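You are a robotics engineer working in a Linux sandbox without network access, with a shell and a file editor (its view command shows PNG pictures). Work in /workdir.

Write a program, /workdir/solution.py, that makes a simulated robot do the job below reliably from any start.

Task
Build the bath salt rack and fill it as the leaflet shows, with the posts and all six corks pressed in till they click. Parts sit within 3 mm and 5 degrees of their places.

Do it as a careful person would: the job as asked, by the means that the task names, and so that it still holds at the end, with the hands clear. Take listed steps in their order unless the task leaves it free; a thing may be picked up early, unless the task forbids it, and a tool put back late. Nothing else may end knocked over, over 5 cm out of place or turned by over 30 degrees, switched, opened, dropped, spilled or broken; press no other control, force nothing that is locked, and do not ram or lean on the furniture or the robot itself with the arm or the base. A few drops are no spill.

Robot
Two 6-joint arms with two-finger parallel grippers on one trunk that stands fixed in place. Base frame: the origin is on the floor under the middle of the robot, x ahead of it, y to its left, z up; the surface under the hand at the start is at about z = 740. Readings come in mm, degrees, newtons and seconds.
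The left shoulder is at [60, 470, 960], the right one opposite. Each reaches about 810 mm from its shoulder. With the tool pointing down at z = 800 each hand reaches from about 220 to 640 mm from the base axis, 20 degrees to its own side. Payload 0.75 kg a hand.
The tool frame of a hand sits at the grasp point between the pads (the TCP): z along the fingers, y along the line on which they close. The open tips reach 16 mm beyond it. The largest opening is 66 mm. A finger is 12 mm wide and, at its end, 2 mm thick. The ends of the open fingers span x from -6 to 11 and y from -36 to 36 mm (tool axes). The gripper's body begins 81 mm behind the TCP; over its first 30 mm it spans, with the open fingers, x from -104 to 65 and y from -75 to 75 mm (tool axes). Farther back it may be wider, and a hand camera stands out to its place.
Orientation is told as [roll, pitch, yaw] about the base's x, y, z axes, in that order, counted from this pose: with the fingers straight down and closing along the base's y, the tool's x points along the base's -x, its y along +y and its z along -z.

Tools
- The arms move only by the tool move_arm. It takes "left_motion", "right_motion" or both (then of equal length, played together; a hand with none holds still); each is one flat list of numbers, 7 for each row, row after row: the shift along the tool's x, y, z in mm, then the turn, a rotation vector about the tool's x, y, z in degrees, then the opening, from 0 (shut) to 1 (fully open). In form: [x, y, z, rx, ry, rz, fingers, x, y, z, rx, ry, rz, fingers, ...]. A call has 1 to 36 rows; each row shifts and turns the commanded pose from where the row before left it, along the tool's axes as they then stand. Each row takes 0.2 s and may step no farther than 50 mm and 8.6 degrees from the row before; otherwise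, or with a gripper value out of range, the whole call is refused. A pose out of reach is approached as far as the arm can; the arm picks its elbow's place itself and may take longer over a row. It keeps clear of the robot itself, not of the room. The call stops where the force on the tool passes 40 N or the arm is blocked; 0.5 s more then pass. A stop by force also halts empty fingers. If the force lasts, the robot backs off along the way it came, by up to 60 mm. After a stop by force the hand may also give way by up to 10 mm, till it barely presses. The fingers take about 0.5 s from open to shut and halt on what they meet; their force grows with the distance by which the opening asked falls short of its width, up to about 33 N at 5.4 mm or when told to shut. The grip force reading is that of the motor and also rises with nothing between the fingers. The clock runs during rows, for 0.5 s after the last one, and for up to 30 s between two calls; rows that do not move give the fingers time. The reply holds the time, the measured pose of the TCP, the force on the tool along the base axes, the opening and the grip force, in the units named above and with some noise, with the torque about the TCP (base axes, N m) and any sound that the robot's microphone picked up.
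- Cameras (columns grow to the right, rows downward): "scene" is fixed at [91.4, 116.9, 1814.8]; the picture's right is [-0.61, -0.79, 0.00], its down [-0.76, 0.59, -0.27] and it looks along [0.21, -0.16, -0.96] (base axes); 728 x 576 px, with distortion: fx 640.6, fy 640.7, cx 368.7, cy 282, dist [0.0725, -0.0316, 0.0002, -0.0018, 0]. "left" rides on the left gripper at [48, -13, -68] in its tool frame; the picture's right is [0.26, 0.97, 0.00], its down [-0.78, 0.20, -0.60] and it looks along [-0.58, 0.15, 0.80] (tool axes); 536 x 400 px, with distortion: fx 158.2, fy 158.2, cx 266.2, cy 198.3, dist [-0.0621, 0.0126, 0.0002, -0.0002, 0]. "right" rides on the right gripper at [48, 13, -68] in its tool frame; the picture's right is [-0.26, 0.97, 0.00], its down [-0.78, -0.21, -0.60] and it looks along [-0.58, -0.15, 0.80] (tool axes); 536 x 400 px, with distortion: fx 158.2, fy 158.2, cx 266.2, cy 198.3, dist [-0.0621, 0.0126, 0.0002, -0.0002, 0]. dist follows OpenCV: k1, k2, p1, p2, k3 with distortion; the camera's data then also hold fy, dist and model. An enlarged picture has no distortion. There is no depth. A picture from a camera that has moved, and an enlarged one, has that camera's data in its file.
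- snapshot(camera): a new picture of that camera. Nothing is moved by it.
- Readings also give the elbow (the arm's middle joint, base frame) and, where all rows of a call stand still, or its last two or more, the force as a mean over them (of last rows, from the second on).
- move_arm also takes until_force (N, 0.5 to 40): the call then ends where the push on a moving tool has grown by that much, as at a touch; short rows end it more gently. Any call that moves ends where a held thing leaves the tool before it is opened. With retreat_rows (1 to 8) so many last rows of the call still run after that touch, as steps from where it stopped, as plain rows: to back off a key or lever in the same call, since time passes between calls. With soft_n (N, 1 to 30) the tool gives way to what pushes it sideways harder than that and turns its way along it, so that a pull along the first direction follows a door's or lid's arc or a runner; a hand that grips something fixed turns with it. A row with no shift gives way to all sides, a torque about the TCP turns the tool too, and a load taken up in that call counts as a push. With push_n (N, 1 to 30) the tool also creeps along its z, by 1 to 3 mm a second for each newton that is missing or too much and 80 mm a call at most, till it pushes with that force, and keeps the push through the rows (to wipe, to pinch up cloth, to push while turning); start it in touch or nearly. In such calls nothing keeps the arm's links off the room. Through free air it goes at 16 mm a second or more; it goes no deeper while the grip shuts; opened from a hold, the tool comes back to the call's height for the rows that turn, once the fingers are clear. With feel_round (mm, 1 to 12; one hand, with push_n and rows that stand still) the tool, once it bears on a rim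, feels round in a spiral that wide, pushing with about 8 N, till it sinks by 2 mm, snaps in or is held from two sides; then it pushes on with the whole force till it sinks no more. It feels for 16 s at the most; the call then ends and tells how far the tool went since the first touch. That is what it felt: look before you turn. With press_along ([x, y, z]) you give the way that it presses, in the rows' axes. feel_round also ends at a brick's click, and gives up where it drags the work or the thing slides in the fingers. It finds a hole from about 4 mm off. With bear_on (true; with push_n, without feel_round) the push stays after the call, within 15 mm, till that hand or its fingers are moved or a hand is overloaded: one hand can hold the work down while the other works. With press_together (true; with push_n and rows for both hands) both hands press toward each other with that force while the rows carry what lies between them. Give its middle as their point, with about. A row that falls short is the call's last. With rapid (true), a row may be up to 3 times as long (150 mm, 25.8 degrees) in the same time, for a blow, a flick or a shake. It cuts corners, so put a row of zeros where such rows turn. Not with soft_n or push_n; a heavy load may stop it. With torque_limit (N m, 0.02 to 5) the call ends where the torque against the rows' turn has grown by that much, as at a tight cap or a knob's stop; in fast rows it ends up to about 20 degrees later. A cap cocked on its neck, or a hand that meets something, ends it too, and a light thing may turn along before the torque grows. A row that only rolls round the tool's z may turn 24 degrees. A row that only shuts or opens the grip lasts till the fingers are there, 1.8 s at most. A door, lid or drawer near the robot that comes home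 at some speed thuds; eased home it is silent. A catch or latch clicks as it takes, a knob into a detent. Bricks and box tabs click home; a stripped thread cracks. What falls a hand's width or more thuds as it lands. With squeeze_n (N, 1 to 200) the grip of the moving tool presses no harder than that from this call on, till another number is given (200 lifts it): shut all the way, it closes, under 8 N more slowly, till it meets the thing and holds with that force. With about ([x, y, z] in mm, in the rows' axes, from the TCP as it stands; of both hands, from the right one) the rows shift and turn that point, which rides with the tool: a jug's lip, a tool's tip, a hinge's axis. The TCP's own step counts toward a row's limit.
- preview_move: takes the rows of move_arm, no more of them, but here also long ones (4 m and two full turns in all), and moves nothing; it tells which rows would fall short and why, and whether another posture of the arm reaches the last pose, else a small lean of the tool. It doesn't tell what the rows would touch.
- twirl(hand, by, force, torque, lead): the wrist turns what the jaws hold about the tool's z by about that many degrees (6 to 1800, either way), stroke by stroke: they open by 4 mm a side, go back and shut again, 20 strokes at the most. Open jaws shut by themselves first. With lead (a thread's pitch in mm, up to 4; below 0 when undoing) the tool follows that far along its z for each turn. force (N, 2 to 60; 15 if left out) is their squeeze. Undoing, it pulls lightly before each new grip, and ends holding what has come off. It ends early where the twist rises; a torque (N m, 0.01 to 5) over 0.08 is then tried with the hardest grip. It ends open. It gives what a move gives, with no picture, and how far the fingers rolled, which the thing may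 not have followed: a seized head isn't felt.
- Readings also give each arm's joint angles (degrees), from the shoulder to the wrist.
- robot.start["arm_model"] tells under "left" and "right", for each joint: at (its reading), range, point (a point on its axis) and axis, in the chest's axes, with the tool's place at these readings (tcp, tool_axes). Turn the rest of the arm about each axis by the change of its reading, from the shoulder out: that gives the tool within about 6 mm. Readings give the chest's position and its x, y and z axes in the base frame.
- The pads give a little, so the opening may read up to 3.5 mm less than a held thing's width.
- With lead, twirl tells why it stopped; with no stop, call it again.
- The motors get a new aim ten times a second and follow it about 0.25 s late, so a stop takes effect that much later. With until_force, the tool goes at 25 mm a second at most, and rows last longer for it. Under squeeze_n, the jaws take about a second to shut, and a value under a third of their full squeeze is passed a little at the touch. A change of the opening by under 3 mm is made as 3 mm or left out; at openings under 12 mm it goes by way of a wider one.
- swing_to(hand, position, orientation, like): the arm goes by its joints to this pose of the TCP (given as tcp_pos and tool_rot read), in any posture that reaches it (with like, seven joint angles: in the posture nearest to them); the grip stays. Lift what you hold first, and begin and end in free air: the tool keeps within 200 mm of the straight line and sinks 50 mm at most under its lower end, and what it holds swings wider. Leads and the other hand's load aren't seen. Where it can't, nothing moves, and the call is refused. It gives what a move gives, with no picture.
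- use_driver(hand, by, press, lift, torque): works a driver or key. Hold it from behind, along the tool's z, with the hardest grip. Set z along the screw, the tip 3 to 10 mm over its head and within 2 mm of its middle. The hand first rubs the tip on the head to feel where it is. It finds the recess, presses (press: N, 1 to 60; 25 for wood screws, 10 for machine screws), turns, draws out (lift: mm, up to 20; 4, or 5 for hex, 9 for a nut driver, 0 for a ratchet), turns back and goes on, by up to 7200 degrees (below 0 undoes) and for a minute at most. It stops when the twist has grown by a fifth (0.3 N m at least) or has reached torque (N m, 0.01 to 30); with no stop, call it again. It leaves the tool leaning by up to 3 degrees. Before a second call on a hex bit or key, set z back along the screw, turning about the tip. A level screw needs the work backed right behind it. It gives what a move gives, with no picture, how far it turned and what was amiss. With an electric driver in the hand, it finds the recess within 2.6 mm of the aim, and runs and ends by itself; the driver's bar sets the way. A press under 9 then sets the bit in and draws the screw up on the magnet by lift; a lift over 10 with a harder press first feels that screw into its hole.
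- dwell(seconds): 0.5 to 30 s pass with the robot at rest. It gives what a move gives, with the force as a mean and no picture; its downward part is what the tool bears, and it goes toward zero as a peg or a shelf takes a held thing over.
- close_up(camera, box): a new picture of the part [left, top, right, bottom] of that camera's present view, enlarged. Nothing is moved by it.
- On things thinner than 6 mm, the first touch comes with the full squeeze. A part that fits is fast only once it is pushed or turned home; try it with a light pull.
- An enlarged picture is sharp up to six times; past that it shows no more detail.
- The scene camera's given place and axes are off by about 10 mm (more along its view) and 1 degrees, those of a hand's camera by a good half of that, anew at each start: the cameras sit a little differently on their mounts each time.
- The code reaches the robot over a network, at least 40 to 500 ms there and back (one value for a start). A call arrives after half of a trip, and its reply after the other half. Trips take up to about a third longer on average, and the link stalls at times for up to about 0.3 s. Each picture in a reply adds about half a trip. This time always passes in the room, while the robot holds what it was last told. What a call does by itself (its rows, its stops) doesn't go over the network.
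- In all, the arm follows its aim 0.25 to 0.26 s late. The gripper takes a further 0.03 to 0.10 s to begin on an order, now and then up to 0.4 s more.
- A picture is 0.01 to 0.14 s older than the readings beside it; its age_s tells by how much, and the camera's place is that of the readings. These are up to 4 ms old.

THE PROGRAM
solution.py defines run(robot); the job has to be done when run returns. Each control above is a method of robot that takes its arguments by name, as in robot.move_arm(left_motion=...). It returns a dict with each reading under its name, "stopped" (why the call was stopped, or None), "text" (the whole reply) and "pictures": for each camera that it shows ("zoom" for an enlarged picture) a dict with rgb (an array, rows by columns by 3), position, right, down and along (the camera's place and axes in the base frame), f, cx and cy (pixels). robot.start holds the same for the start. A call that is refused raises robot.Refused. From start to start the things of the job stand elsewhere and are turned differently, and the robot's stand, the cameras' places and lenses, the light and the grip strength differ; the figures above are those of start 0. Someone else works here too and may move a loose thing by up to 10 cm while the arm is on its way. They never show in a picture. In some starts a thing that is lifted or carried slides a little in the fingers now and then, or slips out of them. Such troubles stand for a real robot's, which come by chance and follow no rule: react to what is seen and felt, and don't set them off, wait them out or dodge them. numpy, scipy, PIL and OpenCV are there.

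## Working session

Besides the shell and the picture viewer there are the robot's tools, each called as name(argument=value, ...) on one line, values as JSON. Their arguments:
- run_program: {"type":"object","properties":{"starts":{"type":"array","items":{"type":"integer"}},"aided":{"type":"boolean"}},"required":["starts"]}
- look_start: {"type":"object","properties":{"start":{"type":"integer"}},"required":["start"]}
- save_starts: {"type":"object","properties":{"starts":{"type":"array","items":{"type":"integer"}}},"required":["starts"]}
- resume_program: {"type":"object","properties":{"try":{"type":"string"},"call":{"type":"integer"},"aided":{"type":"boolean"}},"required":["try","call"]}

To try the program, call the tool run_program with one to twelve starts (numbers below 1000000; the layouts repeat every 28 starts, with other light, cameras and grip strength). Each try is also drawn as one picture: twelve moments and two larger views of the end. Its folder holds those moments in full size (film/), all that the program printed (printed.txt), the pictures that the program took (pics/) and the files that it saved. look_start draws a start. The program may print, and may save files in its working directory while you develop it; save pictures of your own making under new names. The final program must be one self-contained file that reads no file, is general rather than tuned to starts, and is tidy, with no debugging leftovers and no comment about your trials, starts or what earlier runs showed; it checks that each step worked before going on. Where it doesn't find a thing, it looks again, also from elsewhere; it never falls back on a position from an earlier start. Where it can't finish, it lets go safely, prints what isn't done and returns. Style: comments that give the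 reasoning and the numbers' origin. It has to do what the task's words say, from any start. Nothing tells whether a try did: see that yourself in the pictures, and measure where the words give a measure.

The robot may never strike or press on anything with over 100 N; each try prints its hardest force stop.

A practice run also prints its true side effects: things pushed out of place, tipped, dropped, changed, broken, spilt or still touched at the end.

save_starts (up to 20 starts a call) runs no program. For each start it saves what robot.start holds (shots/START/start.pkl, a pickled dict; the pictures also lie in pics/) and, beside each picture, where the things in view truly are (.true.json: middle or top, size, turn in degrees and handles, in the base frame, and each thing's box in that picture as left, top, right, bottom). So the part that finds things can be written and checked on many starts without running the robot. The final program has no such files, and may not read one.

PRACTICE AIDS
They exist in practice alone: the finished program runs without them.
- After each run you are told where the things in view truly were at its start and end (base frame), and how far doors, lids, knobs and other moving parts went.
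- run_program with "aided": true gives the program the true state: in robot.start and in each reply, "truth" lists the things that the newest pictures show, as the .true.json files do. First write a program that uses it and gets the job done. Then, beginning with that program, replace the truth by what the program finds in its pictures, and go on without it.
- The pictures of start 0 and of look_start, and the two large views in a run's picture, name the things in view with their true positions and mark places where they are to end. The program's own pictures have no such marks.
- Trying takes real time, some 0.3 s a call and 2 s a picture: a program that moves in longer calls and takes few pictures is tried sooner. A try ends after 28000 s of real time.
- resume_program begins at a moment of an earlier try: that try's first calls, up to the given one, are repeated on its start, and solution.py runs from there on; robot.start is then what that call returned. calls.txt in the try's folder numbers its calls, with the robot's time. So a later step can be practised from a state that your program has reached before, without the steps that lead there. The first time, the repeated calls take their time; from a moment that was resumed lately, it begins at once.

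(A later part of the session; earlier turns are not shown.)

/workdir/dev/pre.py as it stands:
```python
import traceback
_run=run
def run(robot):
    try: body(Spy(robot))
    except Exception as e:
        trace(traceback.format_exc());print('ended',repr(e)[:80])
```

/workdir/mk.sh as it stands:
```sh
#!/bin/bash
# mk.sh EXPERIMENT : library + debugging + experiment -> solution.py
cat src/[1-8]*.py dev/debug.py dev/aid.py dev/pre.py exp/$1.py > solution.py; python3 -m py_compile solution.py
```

View /tmp/m193.png

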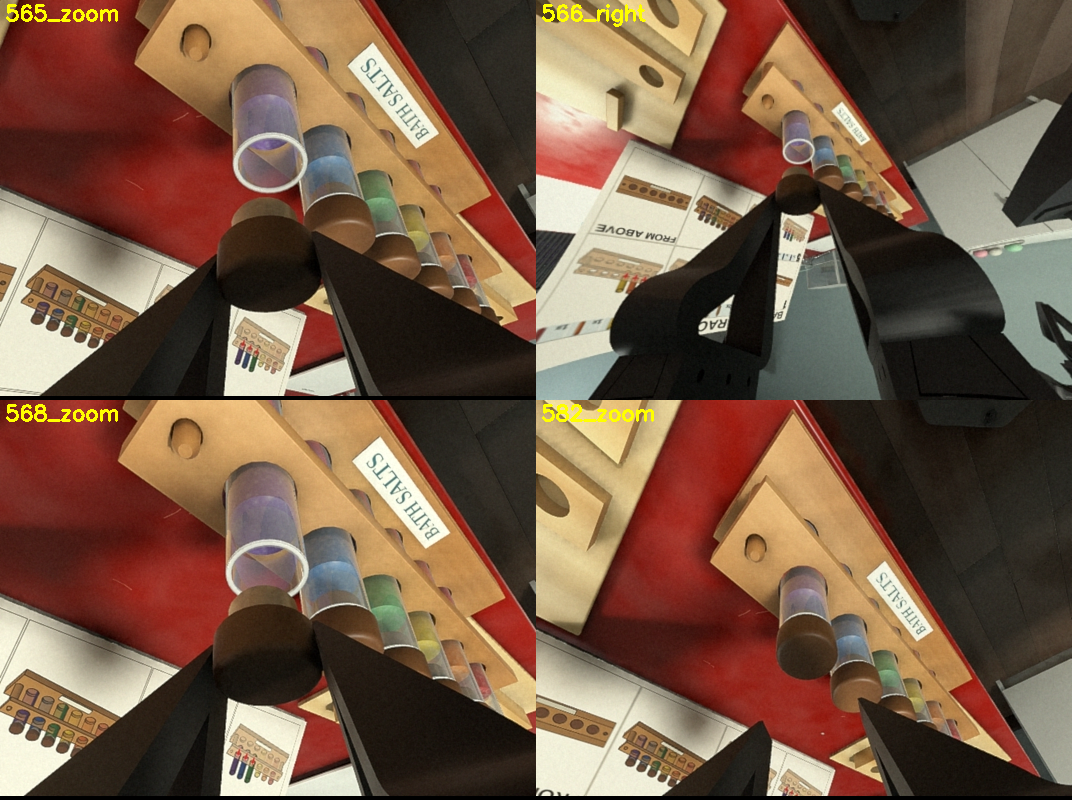

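View /tmp/m198.png

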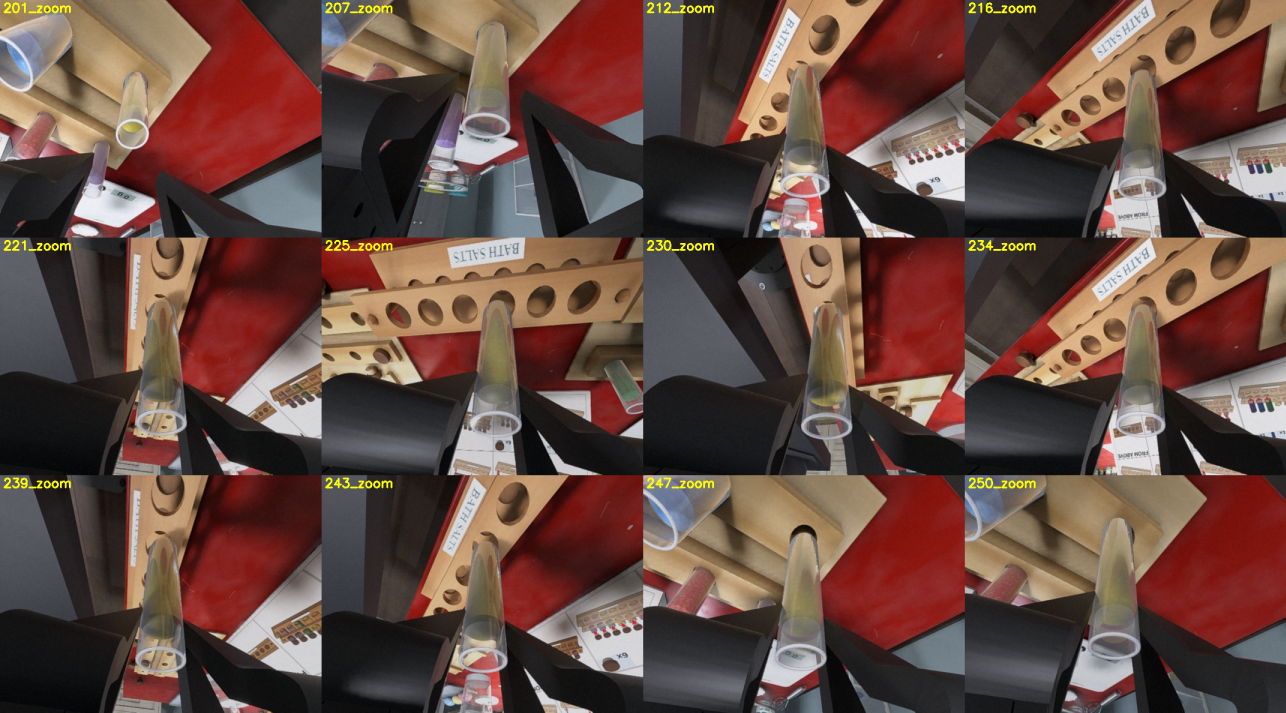

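```bash
cd /workdir && ./mk.sh full && grep -n "not seen in the fingers" -r src && sed -n 1,330p src/70_handling.py
```

```text
src/70_handling.py:174:            raise Trouble(f'the {thing.name} is not seen in the fingers')
# ----------------------------------------------------------------------------------------------
# Taking things and putting them in.
# ----------------------------------------------------------------------------------------------
PAD = np.array([PAD_X, 0, 8.0])                 # the point between the pads that a thing's axis goes through
ROOM = {'post': 10, 'tube': 10, 'cork': 6, 'rail': 6}           # beside each open finger; the arm strays by 5 mm
LIFT = {'post': 35, 'tube': 50, 'cork': 35, 'rail': 35}         # takes it well clear of its holder
# Where to try for a hole, round by round, in mm away from the shoulder and to the left of that.
PECKS = [[(0, 0), (0, 1.5), (0, -1.5)], [(0, 0), (1.5, 0), (-1.5, 0)], [(0.5, 2.5), (0.5, -2.5), (-2.8, 0), (2.8, 0)]]
# For a flat end: how far beyond the hole's middle it is aimed, and the force (N) that it is rocked with.
FLAT_ENDS = {'post': (1.5, 1.5), 'cork': (2.8, 2.2)}
ROCKING = (0.5, 1, 1, 0, -1, -1, 0, 1, 1, 0, -1, -1, 0, 0)
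# Pushes (N): enough to click a post, yet too little to slide it up between the pads; and the hardest one,
# which is over the 30 N that the task names for push fits and under the arm's own stop at 40 N.
POST_PUSH, HARDEST_PUSH = 13, 34


def spun(kind, step=15):
    """The turns about its own axis that leave a thing as it is."""
    return [pose(R=turn(angle * Z)) for angle in range(0, 360, 180 if kind == 'rail' else step)]


def grips_for(kind, any_way=False):
    """Ways to hold a thing, the best first: cost, width, and the tool's pose in the thing's frame.

    A lean of 20 degrees from its axis shows the thing best.  More is needed to reach far or to take
    what lies on its side, and a negative lean has the camera on top.
    """
    grips = []
    for lean in range(-170, 181, 10) if any_way else range(-75, 80, 5):
        cost = 0 if any_way else abs(lean - 20) / 20 if lean >= 0 else 1.5 - lean / 25
        if kind == 'cork':
            # The pads cover the head; drawn back by 3.5 mm they still hold, and keep off what it lies on.
            T = tool_pose((17.5 + 4.5 * np.cos(np.radians(lean))) * Z, 0, lean) @ pose(-PAD)
            grips += [(cost + back / 7, 2 * CORK_R, T @ pose(-back * Z)) for back in (0, 3.5)[:1 + (abs(lean) > 35)]]
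        else:
            # Where there is room a tube is held low, so that it may slide a good way without falling.
            width, heights, spin = {'post': (2 * POST_R, [46, 57], 0), 'tube': (2 * TUBE_R, [90, 96, 101], 0),
                                    'rail': (RAIL_SIZE[0], [9], 90)}[kind]
            grips += [(cost + 0.7 * i, width, tool_pose(height * Z, spin, lean) @ pose(-PAD))
                      for i, height in enumerate(heights)]
    if any_way and kind == 'cork':              # end to end, for one that lies along a wall
        grips += [(1.5, CORK_LENGTH, tool_pose(12 * Z, 0, 90) @ pose(R=turn(roll * Z)) @ pose(-PAD - 2 * Z))
                  for roll in (90, -90)]
    return sorted(grips, key=lambda grip: grip[0])


class Worker:
    def __init__(self, world):
        self.world = world
        self.attempt, self.failures = None, []      # tool poses: the one being tried, and those that went wrong

    # ---- choosing a grip

    def note_failure(self):
        """Makes the next try at the same spot come from another side, if there is one."""
        if self.attempt is not None:
            self.failures.append(self.attempt)
        self.attempt = None

    def easiest(self, hand, poses, width, rise, thing):
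        """Of some tool poses, the one that is easiest to come straight down to, and its cost."""
        poses = [T for T in poses if T[2, 2] < -0.2]
        costs = [hand.awkwardness(T) + max(0, angle_between(T[:3, 2], -Z) - 35) / 40
                 + sum(1.5 for old in self.failures if norm(difference(T, old)) < 22) for T in poses]
        best = np.inf, None
        for i in np.argsort(costs):
            if costs[i] >= best[0]:
                break
            cost, gap = max(costs[i], hand.awkwardness(shifted(poses[i], rise * Z))), 40.0
            # Brushing what lies right under the tips does no harm, so the lowest test is 3 mm up.
            for up in np.r_[3, 10, np.arange(20, rise + 1, 15)]:
                if gap >= 1.5 and cost < best[0]:
                    room = self.world.clearance(hand, shifted(poses[i], up * Z), width, [thing])
                    gap = min(gap, room - 0.1 * min(up - 3, 40))
            cost += max(0, 8 - gap) ** 2 / 7
            if gap >= 1.5 and cost < best[0]:
                best = cost, poses[i]
        return best

    def plan(self, hand, thing, seats, any_way=False):
        """The easiest way to move a thing to one of the seats: cost, width, the tool's pose to take it, seat."""
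        best, turns = (np.inf, None, None, None), spun(thing.kind)
        for cost, width, grip in grips_for(thing.kind, any_way):
            if cost >= best[0]:
                break
            more, start = self.easiest(hand, [thing.T @ R @ grip for R in turns],
                                       width + 2 * ROOM[thing.kind], LIFT[thing.kind] + 15, thing)
            for seat in seats:
                if cost + more + seat.cost < best[0]:
                    last, _ = self.easiest(hand, [seat.T @ R @ grip for R in turns], width + 8, seat.hover, thing)
                    best = min(best, (cost + more + seat.cost + last, width, start, seat), key=lambda way: way[0])
        trace('plan', thing.name, hand.side, float(best[0]), *([angle_between(-best[2][:3, 2], thing.axis), angle_between(-best[2][:3, 2], Z), heading(best[2][:3, 2]), hand.angles(best[2])] if best[2] is not None else []))
        return best

    # ---- taking

    def check_place(self, hand, thing):
        """Looks whether a thing is where it is thought to be, and measures it there."""
        pictures = self.world.look(hand, thing.on, around(thing, 40))
        tipped = thing.kind == 'cork' and thing.axis[2] < 0.998
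        spreads = [[1.5, 1.5, 0.7, 3, 3, 4] if tipped else [1.5, 1.5, 0.3, 0.5, 0.5, 1.0]]
        if thing.kind == 'rail':                # one that has slipped out of the fingers lies askew
            spreads.append([6, 6, 2, 1.5, 4, 4])
        # A brown cork in a shadow shows no more than a third of its edges; where there is none, nothing fits.
        least = 0.3 if thing.kind == 'cork' else 0.45
        if not any(self.world.refine(pictures, thing, spread, axes=np.eye(3), least=least) for spread in spreads):
            raise Lost(thing)

    def take(self, hand, thing, width, T, lift):
        """Grips a thing with the tool at T, or where the thing turns out to need it, and lifts it."""
        grip = inverse(T) @ thing.T
        pad = apply(inverse(grip), PAD)

        def aim():
            if thing.kind == 'rail':
                R = thing.T[:3, :3] @ grip[:3, :3].T
            else:                               # a round thing's fit may spin it, which the hand must not follow
                R = turn_between(T[:3, :3] @ grip[:3, 2], thing.axis) @ T[:3, :3]
            return pose(thing.T[:3, 3] - R @ grip[:3, 3], R)

        opening = width + 2 * ROOM[thing.kind]
        hand.opening, self.attempt = opening, T
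        self.world.travel(hand, shifted(T, (lift + 10) * Z))
        self.check_place(hand, thing)
        hand.settle(shifted(aim(), 18 * Z), PAD, 2.5)
        # The pads give by 1 to 2 mm.  A cork that shows its full width was tipped and is wedged aslant.
        for most in (width - 0.9 if thing.kind == 'cork' else width + 1.5, width + 1.5):
            hand.settle(aim(), PAD)
            self.check_place(hand, thing)
            trace('  off by', apply(inverse(hand.T) @ aim(), PAD) - PAD)
            if norm(apply(aim(), PAD) - apply(hand.T, PAD)) > 2.5:
                hand.settle(aim(), PAD)
            hand.open_to(0)
            trace('  width', hand.width)
            if width - 4 < hand.width < most:
                break
            hand.open_to(opening)
        else:
            raise Lost(thing)
        hand.held, hand.grip, hand.span, hand.target = thing, inverse(hand.T) @ thing.T, width, None
        if thing.on.kind != 'foot':
            mouths = {'post': [POST_LOW], 'tube': [TUBE_STRIP_TOP - PLATE]}.get(thing.kind, [])
            hand.origin = Seat(thing.on, inverse(thing.on.T) @ thing.T, mouths)
        # The pads square the thing up and draw it into their middle.
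        axis = hand.grip[:3, 2]
        square = Y * np.sign(axis[1]) if abs(grip[1, 2]) > 0.7 else axis * (1, 0, 1)
        hand.grip = turned_about(turn_between(axis, square), PAD) @ hand.grip
        hand.grip[1, 3] -= apply(hand.grip, pad)[1]
        self.world.unsettle(thing.on, 0.5, 0.2)
        thing.on = None
        hand.update()
        hand.rise(lift, 30)

    # ---- putting in

    def watch(self, hand, seat, wide=False, touched=False):
        """Measures the seat, and the load in the fingers, which may have slid there, or swung if it was touched."""
        world, thing = self.world, hand.held
        frame = np.r_[around(thing, 12), apply(seat.T, lattice([(-20, 20)] * 3, 40))]
        pictures = world.look(hand, seat.base, frame, wide)
        record('watch', self, pictures, hand, seat, wide, touched)
        # It can slide along its axis, and swing about the line between the pads; a cork may also roll.
        along = thing.axis if abs(hand.grip[1, 2]) < 0.7 else hand.T[:3, 2]
        axes, pivot = np.c_[np.cross(hand.T[:3, 1], along), hand.T[:3, 1], along], apply(hand.T, PAD)
        spread = [1.0, 0.4, 1.5, 0.8, {'cork': 5.0, 'post': 2.0}.get(thing.kind, 1.0) * (1 + touched), 0.5]
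        slides = (0, -3.5, 3.5, -7, 7) + ((10.5, 14, 17.5) if touched else (-10.5, -14, -17.5))
        turns = [(0, swing) for swing in (0, 6, -6, 12, -12, 20, -20)]
        turns += [(roll, 0) for roll in (6, -6, 12, -12) if thing.kind == 'cork']
        for some, least in ((turns[:1], 0.62), (turns, 0.4)):
            starts = [np.array([0, 0, slide, roll, swing, 0]) for roll, swing in some for slide in slides][1:]
            if world.refine(pictures, thing, spread, pivot, axes, starts, least):
                break
        else:
            raise Trouble(f'the {thing.name} is not seen in the fingers')
        hand.grip = inverse(hand.T) @ thing.T
        if seat.tube:
            world.refine(pictures[-1:], seat.tube, [0.3, 0.3, 0.2, 0.7, 0.7, 0.01], seat.tube.at(0, 0, 20))
        trace('  at', self.offset(hand, seat), thing.axis * 57.3, 'grip', apply(inverse(hand.grip), PAD))

    @staticmethod
    def offset(hand, seat):
        return (hand.held.T - seat.T)[:3, 3]

    @staticmethod
    def over(hand, seat, like, up, aside=(0, 0, 0)):
        """The tool pose nearest to like that holds the load square, that far above its seat."""
        home = seat.T
        R = turn_between(like[:3, :3] @ hand.grip[:3, 2], home[:3, 2]) @ like[:3, :3]
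        if hand.held.kind == 'rail':
            R = turn(wrap(heading(home[:, 0]) - heading(R @ hand.grip[:3, 0]), 180) * Z) @ R
        return pose(home[:3, 3] + up * Z + aside - R @ hand.grip[:3, 3], R)

    def approach(self, hand, seat):
        """Brings the load to just above its seat's first mouth.  Returns the tool's pose for the seat."""
        thing, tip = hand.held, hand.grip[:3, 3]
        poses = [seat.T @ R @ inverse(hand.grip) for R in spun(thing.kind, 5)]
        like = self.easiest(hand, poses, hand.span + 6, seat.hover, thing)[1]
        if like is None:
            raise Stuck(f'the {thing.name} is held so that it does not reach its place')
        self.attempt = like
        if thing.kind == 'rail':
            # Right under the hand the rail would hide the foot.
            beside = [self.over(hand, seat, like, seat.hover + 5, x * seat.T[:3, 0]) for x in (-65, -45, 45, 65)]
            self.world.travel(hand, max(beside, key=lambda T: self.world.in_view(hand, T, seat.base) * (
                hand.awkwardness(T) < np.inf and self.world.clearance(hand, T, hand.span, load=True) > 10)))
            self.watch(hand, seat, wide=True)
            hand.glide(self.over(hand, seat, like, seat.hover - 5))
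        else:
            self.world.travel(hand, self.over(hand, seat, like, seat.hover))
            self.watch(hand, seat, wide=True)
            hand.settle(self.over(hand, seat, like, seat.hover - 11), tip, 3.0)
            self.watch(hand, seat)
        return like

    def enter(self, hand, seat, like, mouth, pivot=None):
        """Pecks with the load's end round the hole, whose mouth is that far above the seat, till it drops in.

        The arm can't be aimed better than to a millimetre or two, and the holes leave less than one.
        A flat end is leaned toward the arm, so that its low edge dips in and leads the rest.  Where it
        sticks on the rim it is rocked sideways by force: the waist is too soft to rub it over by position.
        A tube that is already through the rail swings about it, at the pivot's height.
        """
        kind, lean = hand.held.kind, 0
        out = unit((seat.T[:3, 3] - hand.link.shoulder) * (1, 1, 0))
        side, (beyond, sway) = np.cross(Z, out), FLAT_ENDS.get(kind, (0, 0))

        def at(up, aside, lean, twist=0.0):
            T = self.over(hand, seat, like, mouth + up, aside if pivot is None else 0 * X)
            if pivot is None:
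                return turned_about(turn(twist * Z - lean * side), apply(T, hand.grip[:3, 3])) @ T
            return turned_about(turn_between(-Z, aside - (pivot - mouth) * Z), apply(seat.T, pivot * Z)) @ T

        def depth():
            return mouth - self.offset(hand, seat)[2]

        def note(tag):
            offset = self.offset(hand, seat)
            trace('  enter', kind, lean, round_, i, tag, offset @ out, offset @ side, -depth())

        if sway:
            lean = next((angle for angle in (14, 11) for T in [at(-2, 0 * X, angle)]
                         if hand.awkwardness(T) < np.inf and self.world.clearance(hand, T, hand.span) > 2), 8)
        for round_, pecks in enumerate(PECKS):
            if round_:
                # The pecks may have moved the work or the load, so both are measured again.
                self.world.unsettle(seat.base, 1.0, 0.4)
                hand.glide(self.over(hand, seat, like, mouth + max(0, -depth()) + 7), 25, free=False)
                self.watch(hand, seat, touched=True)
            tip, drift = hand.grip[:3, 3], np.zeros(3)
            for i, (a, b) in enumerate(pecks):
                aside, twist = (a + beyond) * out + b * side, (kind == 'rail') * 0.6 * (0, 1, -1, 0)[i]
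                hand.settle(at(4 + lean / 10, aside + drift, lean, twist), tip)
                hand.stroke([at(up, aside + drift, lean, twist) for up in (2, 0, -1.5, -2, -2)], tip,
                            np.outer((0, 0, 2, 3, 3), -Z))
                note('peck')
                if depth() < -4:                # it is not held where it is thought to be
                    break
                drift += 0.4 * np.clip(aside - self.offset(hand, seat), -3, 3) * (1, 1, 0)
                if lean and depth() < 3:
                    hand.stroke([at(-2, aside - 0.2 * k * out, lean) for k in range(len(ROCKING))], tip,
                                np.outer(ROCKING, sway * side) - 2 * Z)
                    note('rock')
                if lean and depth() > 1.8:      # its edge is in, so it is stood upright
                    here, down = self.offset(hand, seat) * (1, 1, 0), max(3.5, depth()) + 1.5
                    hand.stroke([at(-down, here * (1 - share / 2), lean * (1 - share)) for share in np.r_[1:7, 6] / 6],
                                tip, [-3 * Z] * 7)
                    note('right')
                # The arm gives by 1.5 mm more than it reads, and the load's length is known no better than that.
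                if depth() > (4.8 if lean else 2.5) and norm(self.offset(hand, seat)[:2]) < 7:
                    return True
        return False

    def sink(self, hand, seat, like, to):
        """Lets the load down till it is that far above its seat."""
        hand.glide(self.over(hand, seat, like, to), 20, free=False)
        trace('  sunk', self.offset(hand, seat))

    def press(self, hand, T, point, most, hardest=HARDEST_PUSH):
        """Bears down with a point of the tool, harder and harder, till a click or till it has sunk that far."""
        spot, lean = apply(T, point), np.zeros(3)
        for force in range(4, hardest + 1, 3):
            sunk = apply(hand.T, point) - spot
            if 'snap' in hand.heard or -sunk[2] > most:
                break
            lean -= 0.6 * sunk * (1, 1, 0) * (force > 4)
            hand.bear(shifted(T, sunk[2] * Z + lean), point, force)
            trace('  press', force, apply(hand.T, point) - spot, hand.width)
        hand.relax()

    def send_home(self, hand, seat, like, push):
        """The last bit of the way.  If the arm stops here the load stays, since drawing it out could lift the rack."""
        try:
            self.sink(hand, seat, like, min(2, self.offset(hand, seat)[2]) if push else 0)
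            if push:
                self.press(hand, self.over(hand, seat, like, 0), hand.grip[:3, 3], 3, push)
            elif self.offset(hand, seat)[2] > 0.5:
                hand.bear(self.over(hand, seat, like, 0), hand.grip[:3, 3], 2)
                hand.relax()
        except Trouble as trouble:
            print(f'While lowering the {hand.held.name}: {trouble}.')

    def put(self, hand, seat, press=False):
        """Puts the load in or on a seat, presses it till it clicks if asked, and lets go."""
        thing, hand.heard, hand.target = hand.held, '', seat
        like = self.approach(hand, seat)
        try:
            for i, mouth in enumerate(seat.mouths):
                if i:
                    self.sink(hand, seat, like, mouth + 5)
                if not self.enter(hand, seat, like, mouth, seat.mouths[0] - 5 if i else None):
                    raise Trouble(f'the {thing.name} does not find its hole')
            self.send_home(hand, seat, like, press * (POST_PUSH if thing.kind == 'post' else HARDEST_PUSH))
            # A post that missed its hole would swing aside if it were pressed harder, and fall over if let go.
            if press and thing.kind == 'post' and 'snap' not in hand.heard:
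                self.watch(hand, seat, touched=True)
                if self.offset(hand, seat)[2] > POST_LOW / 2:
                    raise Trouble('the post stands beside its hole')
                self.send_home(hand, seat, like, HARDEST_PUSH)
        except MISHAPS:
            self.world.unsettle(seat.base, 2.0, 1.0)
            hand.rise(seat.hover - self.offset(hand, seat)[2], 30)
            raise
        hand.held, thing.T, thing.on, seat.part = None, seat.T, seat.base, thing
        seat.clicked = 'snap' in hand.heard
        self.world.unsettle(seat.base, 1.5, 0.6)
        hand.open_to(hand.span + 8)
        hand.rise(45)

    def set_down(self, hand, seat):
        """Lowers the load onto a flat seat without looking, and lets go."""
```

run_program(starts=[198])

```text
start 198: the program ran to its end; ended at 382 s after 165 calls; force stops 0; side effects: none; picture: runs/044_start198/film.png
truly, at the start (base frame, mm): salt rack foot middle [366.0, -118.0, 750.0], turned -91.0 degrees; rack rail middle [437.0, -405.0, 764.0], turned -90.0 degrees; salt tube middle [399.0, 169.0, 802.0], turned -92.0 degrees; salt tube middle [306.0, 93.0, 802.0], turned -92.0 degrees; salt tube middle [312.0, 253.0, 802.0], turned -92.0 degrees; salt tube middle [396.0, 89.0, 802.0], turned -92.0 degrees; salt tube middle [309.0, 173.0, 802.0], turned -92.0 degrees; salt tube middle [402.0, 249.0, 802.0], turned -92.0 degrees; rack post middle [300.0, -495.0, 792.0], turned -90.0 degrees; rack post middle [360.0, -495.0, 792.0], turned -90.0 degrees; tube cork middle [290.0, -255.0, 752.0], turned 39.0 degrees; tube cork middle [257.0, -342.0, 752.0], turned 125.0 degrees; tube cork middle [300.0, -425.0, 762.0], turned -90.0 degrees; tube cork middle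 [360.0, -305.0, 762.0], turned -90.0 degrees; tube cork middle [404.0, -355.0, 760.0], turned -92.0 degrees; tube cork middle [259.0, -471.0, 752.0], turned -40.0 degrees
truly, at the end (base frame, mm): salt rack foot middle [280.0, -109.0, 750.0], turned -90.0 degrees; rack rail middle [437.0, -405.0, 764.0], turned -90.0 degrees; salt tube middle [399.0, 169.0, 802.0], turned -92.0 degrees; salt tube middle [306.0, 93.0, 802.0], turned -92.0 degrees; salt tube middle [312.0, 253.0, 802.0], turned -92.0 degrees; salt tube middle [396.0, 89.0, 802.0], turned -92.0 degrees; salt tube middle [309.0, 173.0, 802.0], turned -92.0 degrees; salt tube middle [402.0, 249.0, 802.0], turned -92.0 degrees; rack post middle [395.0, -494.0, 756.0], turned 15.0 degrees; rack post middle [359.0, -495.0, 792.0], turned -89.0 degrees; tube cork middle [301.0, -602.0, 752.0], turned -68.0 degrees; tube cork middle [257.0, -342.0, 752.0], turned 125.0 degrees; tube cork middle [300.0, -425.0, 762.0], turned -90.0 degrees; tube cork middle [360.0, -305.0, 762.0], turned -90.0 degrees; tube cork middle [404.0, -355.0, 760.0], turned -92.0 degrees; tube cork middle [259.0, -471.0, 752.0], turned -40.0 degrees
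truly, parts that move: kitchen scale tare button slides from 0 (shut) to 2 (open) mm: -0 at the start, -0 to -0 on the way, -0 at the end
Stopped: the post is not seen in the fingers.
While putting a part back: the post is not seen in the fingers.
While putting a part back: the post is not seen in the fingers.
Not done: left post, right post, rail, red tube, cork of the red tube, orange tube, cork of the orange tube, yellow tube, cork of the yellow tube, green tube, cork of the green tube, blue tube, cork of the blue tube, purple tube, cork of the purple tube.
```

```bash
cd /workdir; wc -l runs/044_start198/log.txt; cut -c1-220 runs/044_start198/log.txt | head -150; ls runs/044_start198/rec | tr '\n' ' '
```

```text
314 runs/044_start198/log.txt
[4] mount left 0.82 [ 6.7  1.3 -2.1 -0.   0.7 -0.7]
[7] mount left 0.79 [ 5.2  5.   4.8  0.   0.6 -0. ]
[10] mount left 0.89 [ 6.6  1.1 -2.1 -0.   0.8 -0.8]
[12] mount right 0.93 [-1.6 -2.6  0.8 -0.3 -0.2 -0.1]
[12]  travel right [ 260. -500. 1040.] 0.0 (0, 0) 15 [ -8.6 -29.9 121.8   0.   88.1  -8.6] None
[13]  travel left [ 314.8  293.5 1107.5] 0.0 (0, 0) 7 [-41.  -16.7  99.8   9.8  85.5 -40.8] None
[15] spot tube board 0.62 [344. 216.] -12.0
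[15]   locate left tube board 0.65 582 [  2.  -43.1  -8.8   4.9   0.5   2.6] [15.9 16.   5.   2.1  2.1  2.9]
[15]  travel left [ 309.5  174.7 1016.4] 0.0 (0, 0) 7 [-54.    2.4  96.9  11.4  78.4 -54.6] None
[17]   locate left tube board 0.86 1087 [ 8.4 -0.8  0.3 -0.4  0.4  0.3] [2.5 1.5 1.4 0.3 0.4 0.2]
[17]  travel left [ 417.3  252.2 1011.4] 0.0 (0, 0) 8 [-31.4   8.9  89.3   3.1  79.6  -5.8] None
[19]   locate left tube board 0.83 934 [-0.1  1.8  0.5 -0.2 -0.2 -0. ] [1.4 2.2 1.2 0.3 0.3 0.2]
[19] hues [  53.5 -153.8   34.1  -86.4    1.8  116.4]
[19]  travel left [ 260.  500. 1040.] 0.0 (0, 0) 12 [  8.8 -29.7 122.9   2.   89.2  15.4] None
[20]  travel right [ 323.6 -294.5 1107. ] 0.0 (0, 0) 14 [ 39.6 -15.6  98.9  -9.5  85.1  39.4] None
[22] spot cork board 0.82 [ 360. -388.] 0.0
[22]   locate right cork board 0.8 783 [  7.7 -15.8  -0.2   2.2   0.8   0.4] [16.2 16.1  5.   2.1  2.1  2.9]
[22]  travel right [ 340.5 -424.4 1009.2] 0.0 (0, 0) 9 [ 10.3 -19.7 120.3   0.2  68.9  11.4] None
[24]   locate right cork board 0.88 1544 [-3.1  0.2  0.2 -0.1 -0.3  0.1] [3.9 2.5 1.4 0.4 0.5 0.3]
[24]  travel right [ 343.6  -74.5 1107. ] 0.0 (0, 0) 17 [ 59.5  22.5  50.6 -10.9  98.   55.8] None
[26] spot foot 0.88 [ 368. -124.] -2.0
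[26]     rival 0.95 0.66 255.12
[26]     rival 0.95 0.71 243.1
[26]   locate right foot 0.95 248 [-1.2  0.4  0.7  0.1 -0.1  0.2] [7.7 7.4 1.9 0.3 0.3 2.9]
[26]  travel right [ 336.2 -137.6 1008.4] 0.0 (0, 0) 10 [53.9 10.2 87.1 -6.1 75.9 54.7] None
[28]   locate right foot 1.0 504 [ 0.4  0.4  0.3  0.1 -0.   0. ] [2.  2.2 1.1 0.3 0.3 0.3]
[28]  travel right [ 260. -500. 1040.] 0.0 (0, 0) 18 [ -8.8 -30.  121.8   2.3  87.3  -9.5] None
[29]  travel left [282.8 -58.2 990.5] 0.0 (0, 0) 23 [-72.5  32.   61.6  20.   70.9 -39.7] None
[31]     rival 0.98 0.7 492.97
[31]     rival 0.98 0.73 473.16
[31]   locate left foot 0.98 484 [ 0.6 -0.1  1.8 -0.1 -0.  -0.8] [11.5 10.4  1.6  0.3  0.3  1.2]
[31]  travel left [ 260.  500. 1040.] 0.0 (0, 0) 23 [  8.6 -29.8 123.1   2.1  89.1  15.5] None
[32]  travel right [ 349.  -151.8 1008.4] 0.0 (0, 0) 17 [49.3  7.5 90.7 -1.2 71.3 18.8] None
[34]   locate right foot 1.0 492 [-0.2  0.1  0.2  0.1 -0.   0. ] [1.2 1.1 0.9 0.2 0.3 0.2]
[34]  travel right [ 244.  -223.6 1000.4] 0.0 (0, 0) 7 [ 55.8 -10.8 113.3  -2.   73.5  55.6] None
[36]   locate right cork board 0.81 568 [-1.1 -0.3  0.4 -0.   0.1 -0. ] [2.1 1.8 1.1 0.3 0.3 0.3]
[36]  travel right [ 265.3 -405.  1005. ] 0.0 (0, 0) 10 [ 22.6 -36.8 134.   -3.7  68.2  23. ] None
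[38]   locate right cork board 0.85 1256 [ 0.2 -0.1  0.5 -0.  -0.1  0. ] [1.2 1.2 1.2 0.3 0.3 0.2]
[38]  travel right [ 291.7 -360.4  999.4] 0.0 (0, 0) 7 [ 19.8 -31.1 132.6  10.2  59.  -24.2] None
[40]   locate right cork board 0.91 1273 [-0.4  0.3  0.1  0.1  0.1  0. ] [1.  1.1 1.  0.2 0.3 0.2]
[40]     guess 1.42 171.62 [ 290.9 -259.9  751.8] 1114.9 1320.0 0.96 132.73
[40]     guess 63.48 -115.38 [ 293.2 -255.1  752.4] 1088.16 1380.0 0.73 142.05
[40]     guess 66.06 -156.85 [ 295.9 -257.8  752.5] 1005.09 1408.0 0.44 150.29
[40]     guess 84.42 -121.97 [ 294.6 -253.8  752.7] 929.58 1380.0 0.42 146.88
[40]     guess 56.69 -50.26 [ 288.6 -256.2  752.8] 975.8 1396.0 0.5 153.38
[40]     guess 96.89 175.77 [ 292.8 -257.2  752.6] 486.05 1120.0 0.26 125.93
[40]     guess 86.1 -64.39 [ 289.5 -254.4  753.1] 697.36 1304.0 0.28 146.22
[40]     guess 176.52 -105.81 [ 293.3 -255.7  751.9] 323.72 1308.0 0.66 159.74
[40] CORK 2.29 [ 290.9 -259.9  751.8] 1.42 171.62
[40]     guess 1.69 154.45 [ 256.5 -475.3  751.8] 550.01 640.0 0.93 57.45
[40]     guess 64.05 160.67 [ 259.5 -475.2  759.2] 503.25 692.0 0.57 75.91
[40]     guess 64.83 103.96 [ 258.  -479.6  754. ] 490.28 700.0 0.45 72.31
[40]     guess 88.33 142.44 [ 262.3 -479.5  755.5] 454.75 656.0 0.4 71.08
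[40]     guess 65.22 -144.08 [ 259.8 -470.6  758.4] 430.37 660.0 0.34 74.33
[40]     guess 87.16 -168.0 [ 265.5 -472.9  756.1] 365.93 600.0 0.26 70.65
[40]     guess 95.65 84.44 [ 257.1 -476.2  754.9] 250.44 588.0 0.29 72.46
[40]     guess 177.11 114.54 [ 257.  -476.3  758.3] 110.44 612.0 0.7 81.9
[40] CORK 2.25 [ 256.5 -475.3  751.8] 1.69 154.45
[40]     guess 0.44 -22.4 [ 256.2 -346.1  751.6] 1150.44 1232.0 0.88 116.13
[40]     guess 67.72 -156.91 [ 260.6 -344.6  755.6] 1046.93 1388.0 0.37 164.64
[40]     guess 65.91 -105.73 [ 257.8 -340.8  752.3] 922.66 1392.0 0.43 158.25
[40]     guess 61.39 151.56 [ 259.8 -349.   757.1] 981.48 1384.0 0.5 161.33
[40]     guess 85.4 -157.11 [ 262.6 -343.7  755.6] 884.98 1264.0 0.26 154.44
[40]     guess 90.25 138.43 [ 261.3 -350.4  755.5] 565.21 1104.0 0.26 127.68
[40]     guess 96.03 -98.77 [ 257.3 -345.1  752.6] 468.52 1108.0 0.26 122.12
[40]     guess 175.64 -105.67 [ 257.5 -344.6  752. ] 263.64 1176.0 0.58 168.09
[40] CORK 2.25 [ 256.2 -346.1  751.6] 0.44 -22.4
[40]     guess 88.39 -159.87 [ 490.8 -500.9  753. ] 982.92 1372.0 0.2 98.64
[40]     guess 66.84 -139.92 [ 487.4 -497.3  752.4] 983.62 1372.0 0.12 93.65
[40]     guess 90.78 -101.72 [ 485.9 -491.4  752.7] 829.78 1144.0 0.13 86.3
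[40]     guess 67.6 138.77 [ 485.4 -504.3  752.6] 857.74 1272.0 0.08 88.8
[40]     guess 88.36 140.61 [ 490.1 -506.5  753.1] 861.82 1384.0 0.19 97.73
[40]     guess 0.65 -68.57 [ 478.3 -503.6  752. ] 791.87 1184.0 0.23 71.88
[40]     guess 69.43 79.01 [ 480.4 -505.5  752.4] 642.42 1236.0 0.09 75.59
[40]     guess 179.7 1.11 [ 490.2 -493.3  751.5] 624.17 1340.0 0.16 103.43
[40]     guess 93.07 -159.81 [ 491.9 -501.1  751.2] 1004.93 1368.0 0.14 97.19
[40]     guess 70.19 -160.25 [ 492.4 -499.4  751. ] 889.8 1372.0 0.22 101.51
[40]     guess 66.31 -162.07 [ 491.9 -499.7  750.6] 864.73 1344.0 0.21 100.03
[40]     guess 78.4 -164.32 [ 492.1 -499.5  750.9] 935.53 1364.0 0.18 97.58
[40]     guess 101.63 -154.88 [ 490.3 -501.8  749.7] 904.48 1288.0 0.21 92.19
[40]     guess 106.31 -158.72 [ 491.1 -501.7  750.5] 930.36 1288.0 0.21 99.84
[40] CORK 1.01 [ 490.8 -500.9  753. ] 88.39 -159.87
[40]  travel right [ 505.3 -515.4 1013.2] 0.0 (0, 0) 14 [-5.8 17.5 75.1  2.3 86.5 -6.9] None
[42]   locate right cork board 0.87 587 [ 0.1  0.3 -0.9 -0.   0.1  0. ] [1.3 1.7 1.5 0.3 0.3 0.2]
[42]  travel right [ 472.  -507.9  876.6] 0.0 (0, 80) 13 [ -1.5  10.  117.1 -11.3  34.4  32.3] None
[44]   locate right cork board 0.95 220 [ 0.7  0.5 -0.7 -0.1  0.2  0. ] [1.3 1.3 1.1 0.3 0.3 0.2]
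[44]  travel right [ 486.6 -514.6  877.3] 0.0 (0, 0) 5 [ -6.   13.8 110.1   2.6  40.5  -2.4] None
[46]   locate right cork board 0.97 240 [ 0.6  0.2 -0.2  0.1  0.   0. ] [0.8 0.9 0.8 0.2 0.2 0.2]
[46] EXAMINED 0.0 None
[46]     guess 1.63 136.78 [ 298.7 -430.   762.2] 914.51 1264.0 0.89 115.92
[46]     guess 60.74 -138.48 [ 299.4 -426.1  773. ] 823.58 1384.0 0.42 153.82
[46]     guess 60.03 86.41 [ 296.3 -433.   773.2] 840.65 1380.0 0.43 152.93
[46]     guess 67.17 141.42 [ 299.8 -431.2  773.1] 798.41 1416.0 0.38 152.79
[46]     guess 81.35 133.55 [ 301.  -433.2  773.6] 823.77 1324.0 0.39 149.39
[46]     guess 81.95 -165.56 [ 301.8 -427.6  773.7] 784.94 1328.0 0.33 148.68
[46]     guess 84.65 87.44 [ 298.3 -436.2  774.1] 714.76 1264.0 0.22 146.77
[46]     guess 177.21 157.5 [ 298.7 -429.9  772.1] 56.77 1212.0 0.62 164.96
[46] CORK 2.06 [ 298.7 -430.   762.2] 1.63 136.78
[46]     guess 3.05 -179.47 [ 360.9 -310.2  761.7] 730.76 1296.0 0.92 108.32
[46]     guess 82.78 -120.81 [ 359.3 -308.   773.5] 704.24 1400.0 0.51 130.33
[46]     guess 62.98 -77.45 [ 354.8 -308.7  773.3] 705.1 1376.0 0.56 130.83
[46]     guess 64.9 144.26 [ 359.3 -315.5  773.4] 697.0 1384.0 0.59 129.14
[46]     guess 84.86 179.36 [ 361.1 -312.4  773.6] 690.16 1368.0 0.47 129.67
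[46]     guess 61.05 -141.82 [ 358.6 -311.1  772.9] 639.02 1332.0 0.53 127.67
[46]     guess 94.59 78.41 [ 356.  -317.5  773.9] 453.07 1332.0 0.33 136.73
[46]     guess 179.12 -111.55 [ 360.7 -310.2  771.9] 51.45 1308.0 0.55 146.44
[46] CORK 1.94 [ 360.9 -310.2  761.7] 3.05 -179.47
[46]     guess 65.54 124.82 [ 429.4 -524.5  781.4] 515.37 1216.0 0.24 95.11
[46]     guess 1.29 3.82 [ 423.4 -518.4  781.3] 493.17 1304.0 0.21 104.83
[46]     guess 66.02 176.41 [ 429.8 -520.5  781.4] 475.93 1232.0 0.2 100.78
[46]     guess 67.81 0.64 [ 424.3 -521.1  781.7] 426.69 1188.0 0.16 100.82
[46]     guess 87.38 100.91 [ 428.2 -525.7  782.4] 388.21 1196.0 0.2 96.33
[46]     guess 90.2 -3.22 [ 422.1 -522.1  782. ] 402.25 1256.0 0.29 106.31
[46]     guess 91.48 -70.83 [ 427.4 -502.5  782.1] 361.92 1360.0 0.25 133.94
[46]     guess 178.37 -147.43 [ 425.7 -522.5  780.6] 23.6 1280.0 0.22 110.0
[46]     guess 64.16 124.11 [ 428.6 -524.2  781.5] 516.17 1228.0 0.27 95.13
[46]     guess 1.32 20.6 [ 423.7 -518.5  781.1] 491.87 1300.0 0.21 104.82
[46]     guess 66.52 -177.83 [ 430.2 -518.8  781. ] 464.0 1268.0 0.2 108.04
[46]     guess 67.52 -2.74 [ 425.2 -520.1  781.7] 441.3 1212.0 0.21 103.81
[46]     guess 89.03 115.99 [ 431.3 -526.7  782.2] 406.22 1216.0 0.17 97.74
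[46]     guess 89.99 -3.32 [ 422.2 -521.9  781.9] 403.84 1268.0 0.29 105.81
[46]     guess 92.19 179.88 [ 433.3 -521.2  782.2] 331.08 1312.0 0.21 103.87
[46]     guess 178.42 -179.41 [ 425.3 -525.   780.9] 31.72 1200.0 0.16 106.91
[46]     guess 87.26 -1.96 [ 403.1 -361.4  759.8] 397.41 1364.0 0.68 122.87
[46]     guess 70.56 -40.67 [ 400.  -361.8  774. ] 160.7 1120.0 0.19 107.43
[46]     guess 66.41 28.59 [ 400.8 -367.5  772.9] 121.25 1192.0 0.19 114.8
[46]     guess 179.47 -101.83 [ 414.9 -361.3  781.3] 79.21 1352.0 0.26 129.57
[46]     guess 85.81 127.08 [ 405.3 -371.6  772.1] 92.84 1296.0 0.19 114.55
[46]     guess 3.66 -134.48 [ 401.1 -361.7  758.9] 38.74 1316.0 0.57 111.99
[46]     guess 87.2 -2.61 [ 404.7 -361.1  757.2] 408.05 1368.0 0.65 121.14
[46]     guess 103.92 2.69 [ 400.4 -361.   754.5] 163.71 1360.0 0.28 128.82
[46]     guess 90.24 -2.71 [ 404.7 -361.1  756.9] 411.68 1364.0 0.66 122.83
[46]     guess 86.99 -2.11 [ 404.8 -361.1  757.2] 407.62 1364.0 0.67 121.63
[46]     guess 67.3 -1.52 [ 406.6 -361.4  758.6] 395.31 1204.0 0.42 111.78
[46]     guess 66.9 -4.18 [ 406.9 -361.5  758.4] 394.66 1208.0 0.4 109.67
[46] CORK 1.32 [ 403.1 -361.4  759.8] 87.26 -1.96
[46]  travel right [ 394.  -373.2  884.1] 0.0 (0, 0) 9 [ 22.4   2.3 124.6 -13.5  43.1  56.8] None
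[48]   locate right cork board 0.94 961 [-0.1  0.3  0.6 -0.1  0.  -0. ] [1.  1.  1.  0.3 0.2 0.2]
[48]  travel right [ 408.8 -375.1  884.1] 0.0 (0, 0) 11 [ 12.1   2.6 124.   11.3  39.2 -30.3] None
[50]   locate right cork board 0.88 705 [-0.1  0.2  0.5  0.1  0.1  0. ] [1.  1.  1.  0.2 0.3 0.2]
[50]     guess 88.47 -2.69 [ 403.  -361.2  759.5] 484.5 1288.0 0.67 173.52
[50]     guess 69.57 -0.01 [ 400.7 -360.1  773.9] 372.22 1128.0 0.4 125.16
[50]     guess 67.79 38.18 [ 403.7 -360.5  775.3] 52.22 1160.0 0.1 143.64
[50]     guess 101.26 -178.16 [ 409.  -360.   777.8] 328.93 1180.0 0.24 126.95
[50]     guess 66.16 -89.13 [ 402.2 -358.2  767.4] 133.82 1316.0 0.25 163.37
[50]     guess 3.26 136.95 [ 403.2 -360.2  758.8] 140.53 1308.0 0.34 123.23
[50]     guess 88.54 63.54 [ 400.2 -366.   769.8] 100.66 1216.0 0.17 151.21
[50]     guess 178.66 88.7 [ 410.1 -361.   781. ] 4.49 1240.0 0.13 172.96
[50]     guess 88.51 -2.89 [ 403.1 -361.1  759. ] 491.31 1292.0 0.65 173.47
[50]     guess 88.6 -2.87 [ 403.1 -361.1  759. ] 491.57 1292.0 0.65 172.7
0046_examine.pkl 0050_examine.pkl 0063_watch.pkl 0067_watch.pkl 0099_watch.pkl 0101_watch.pkl 0122_watch.pkl 0127_watch.pkl 0131_watch.pkl 0135_watch.pkl 0139_watch.pkl 0143_watch.pkl 0148_watch.pkl 0152_watch.pkl 0155_watch.pkl 0158_watch.pkl 
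```

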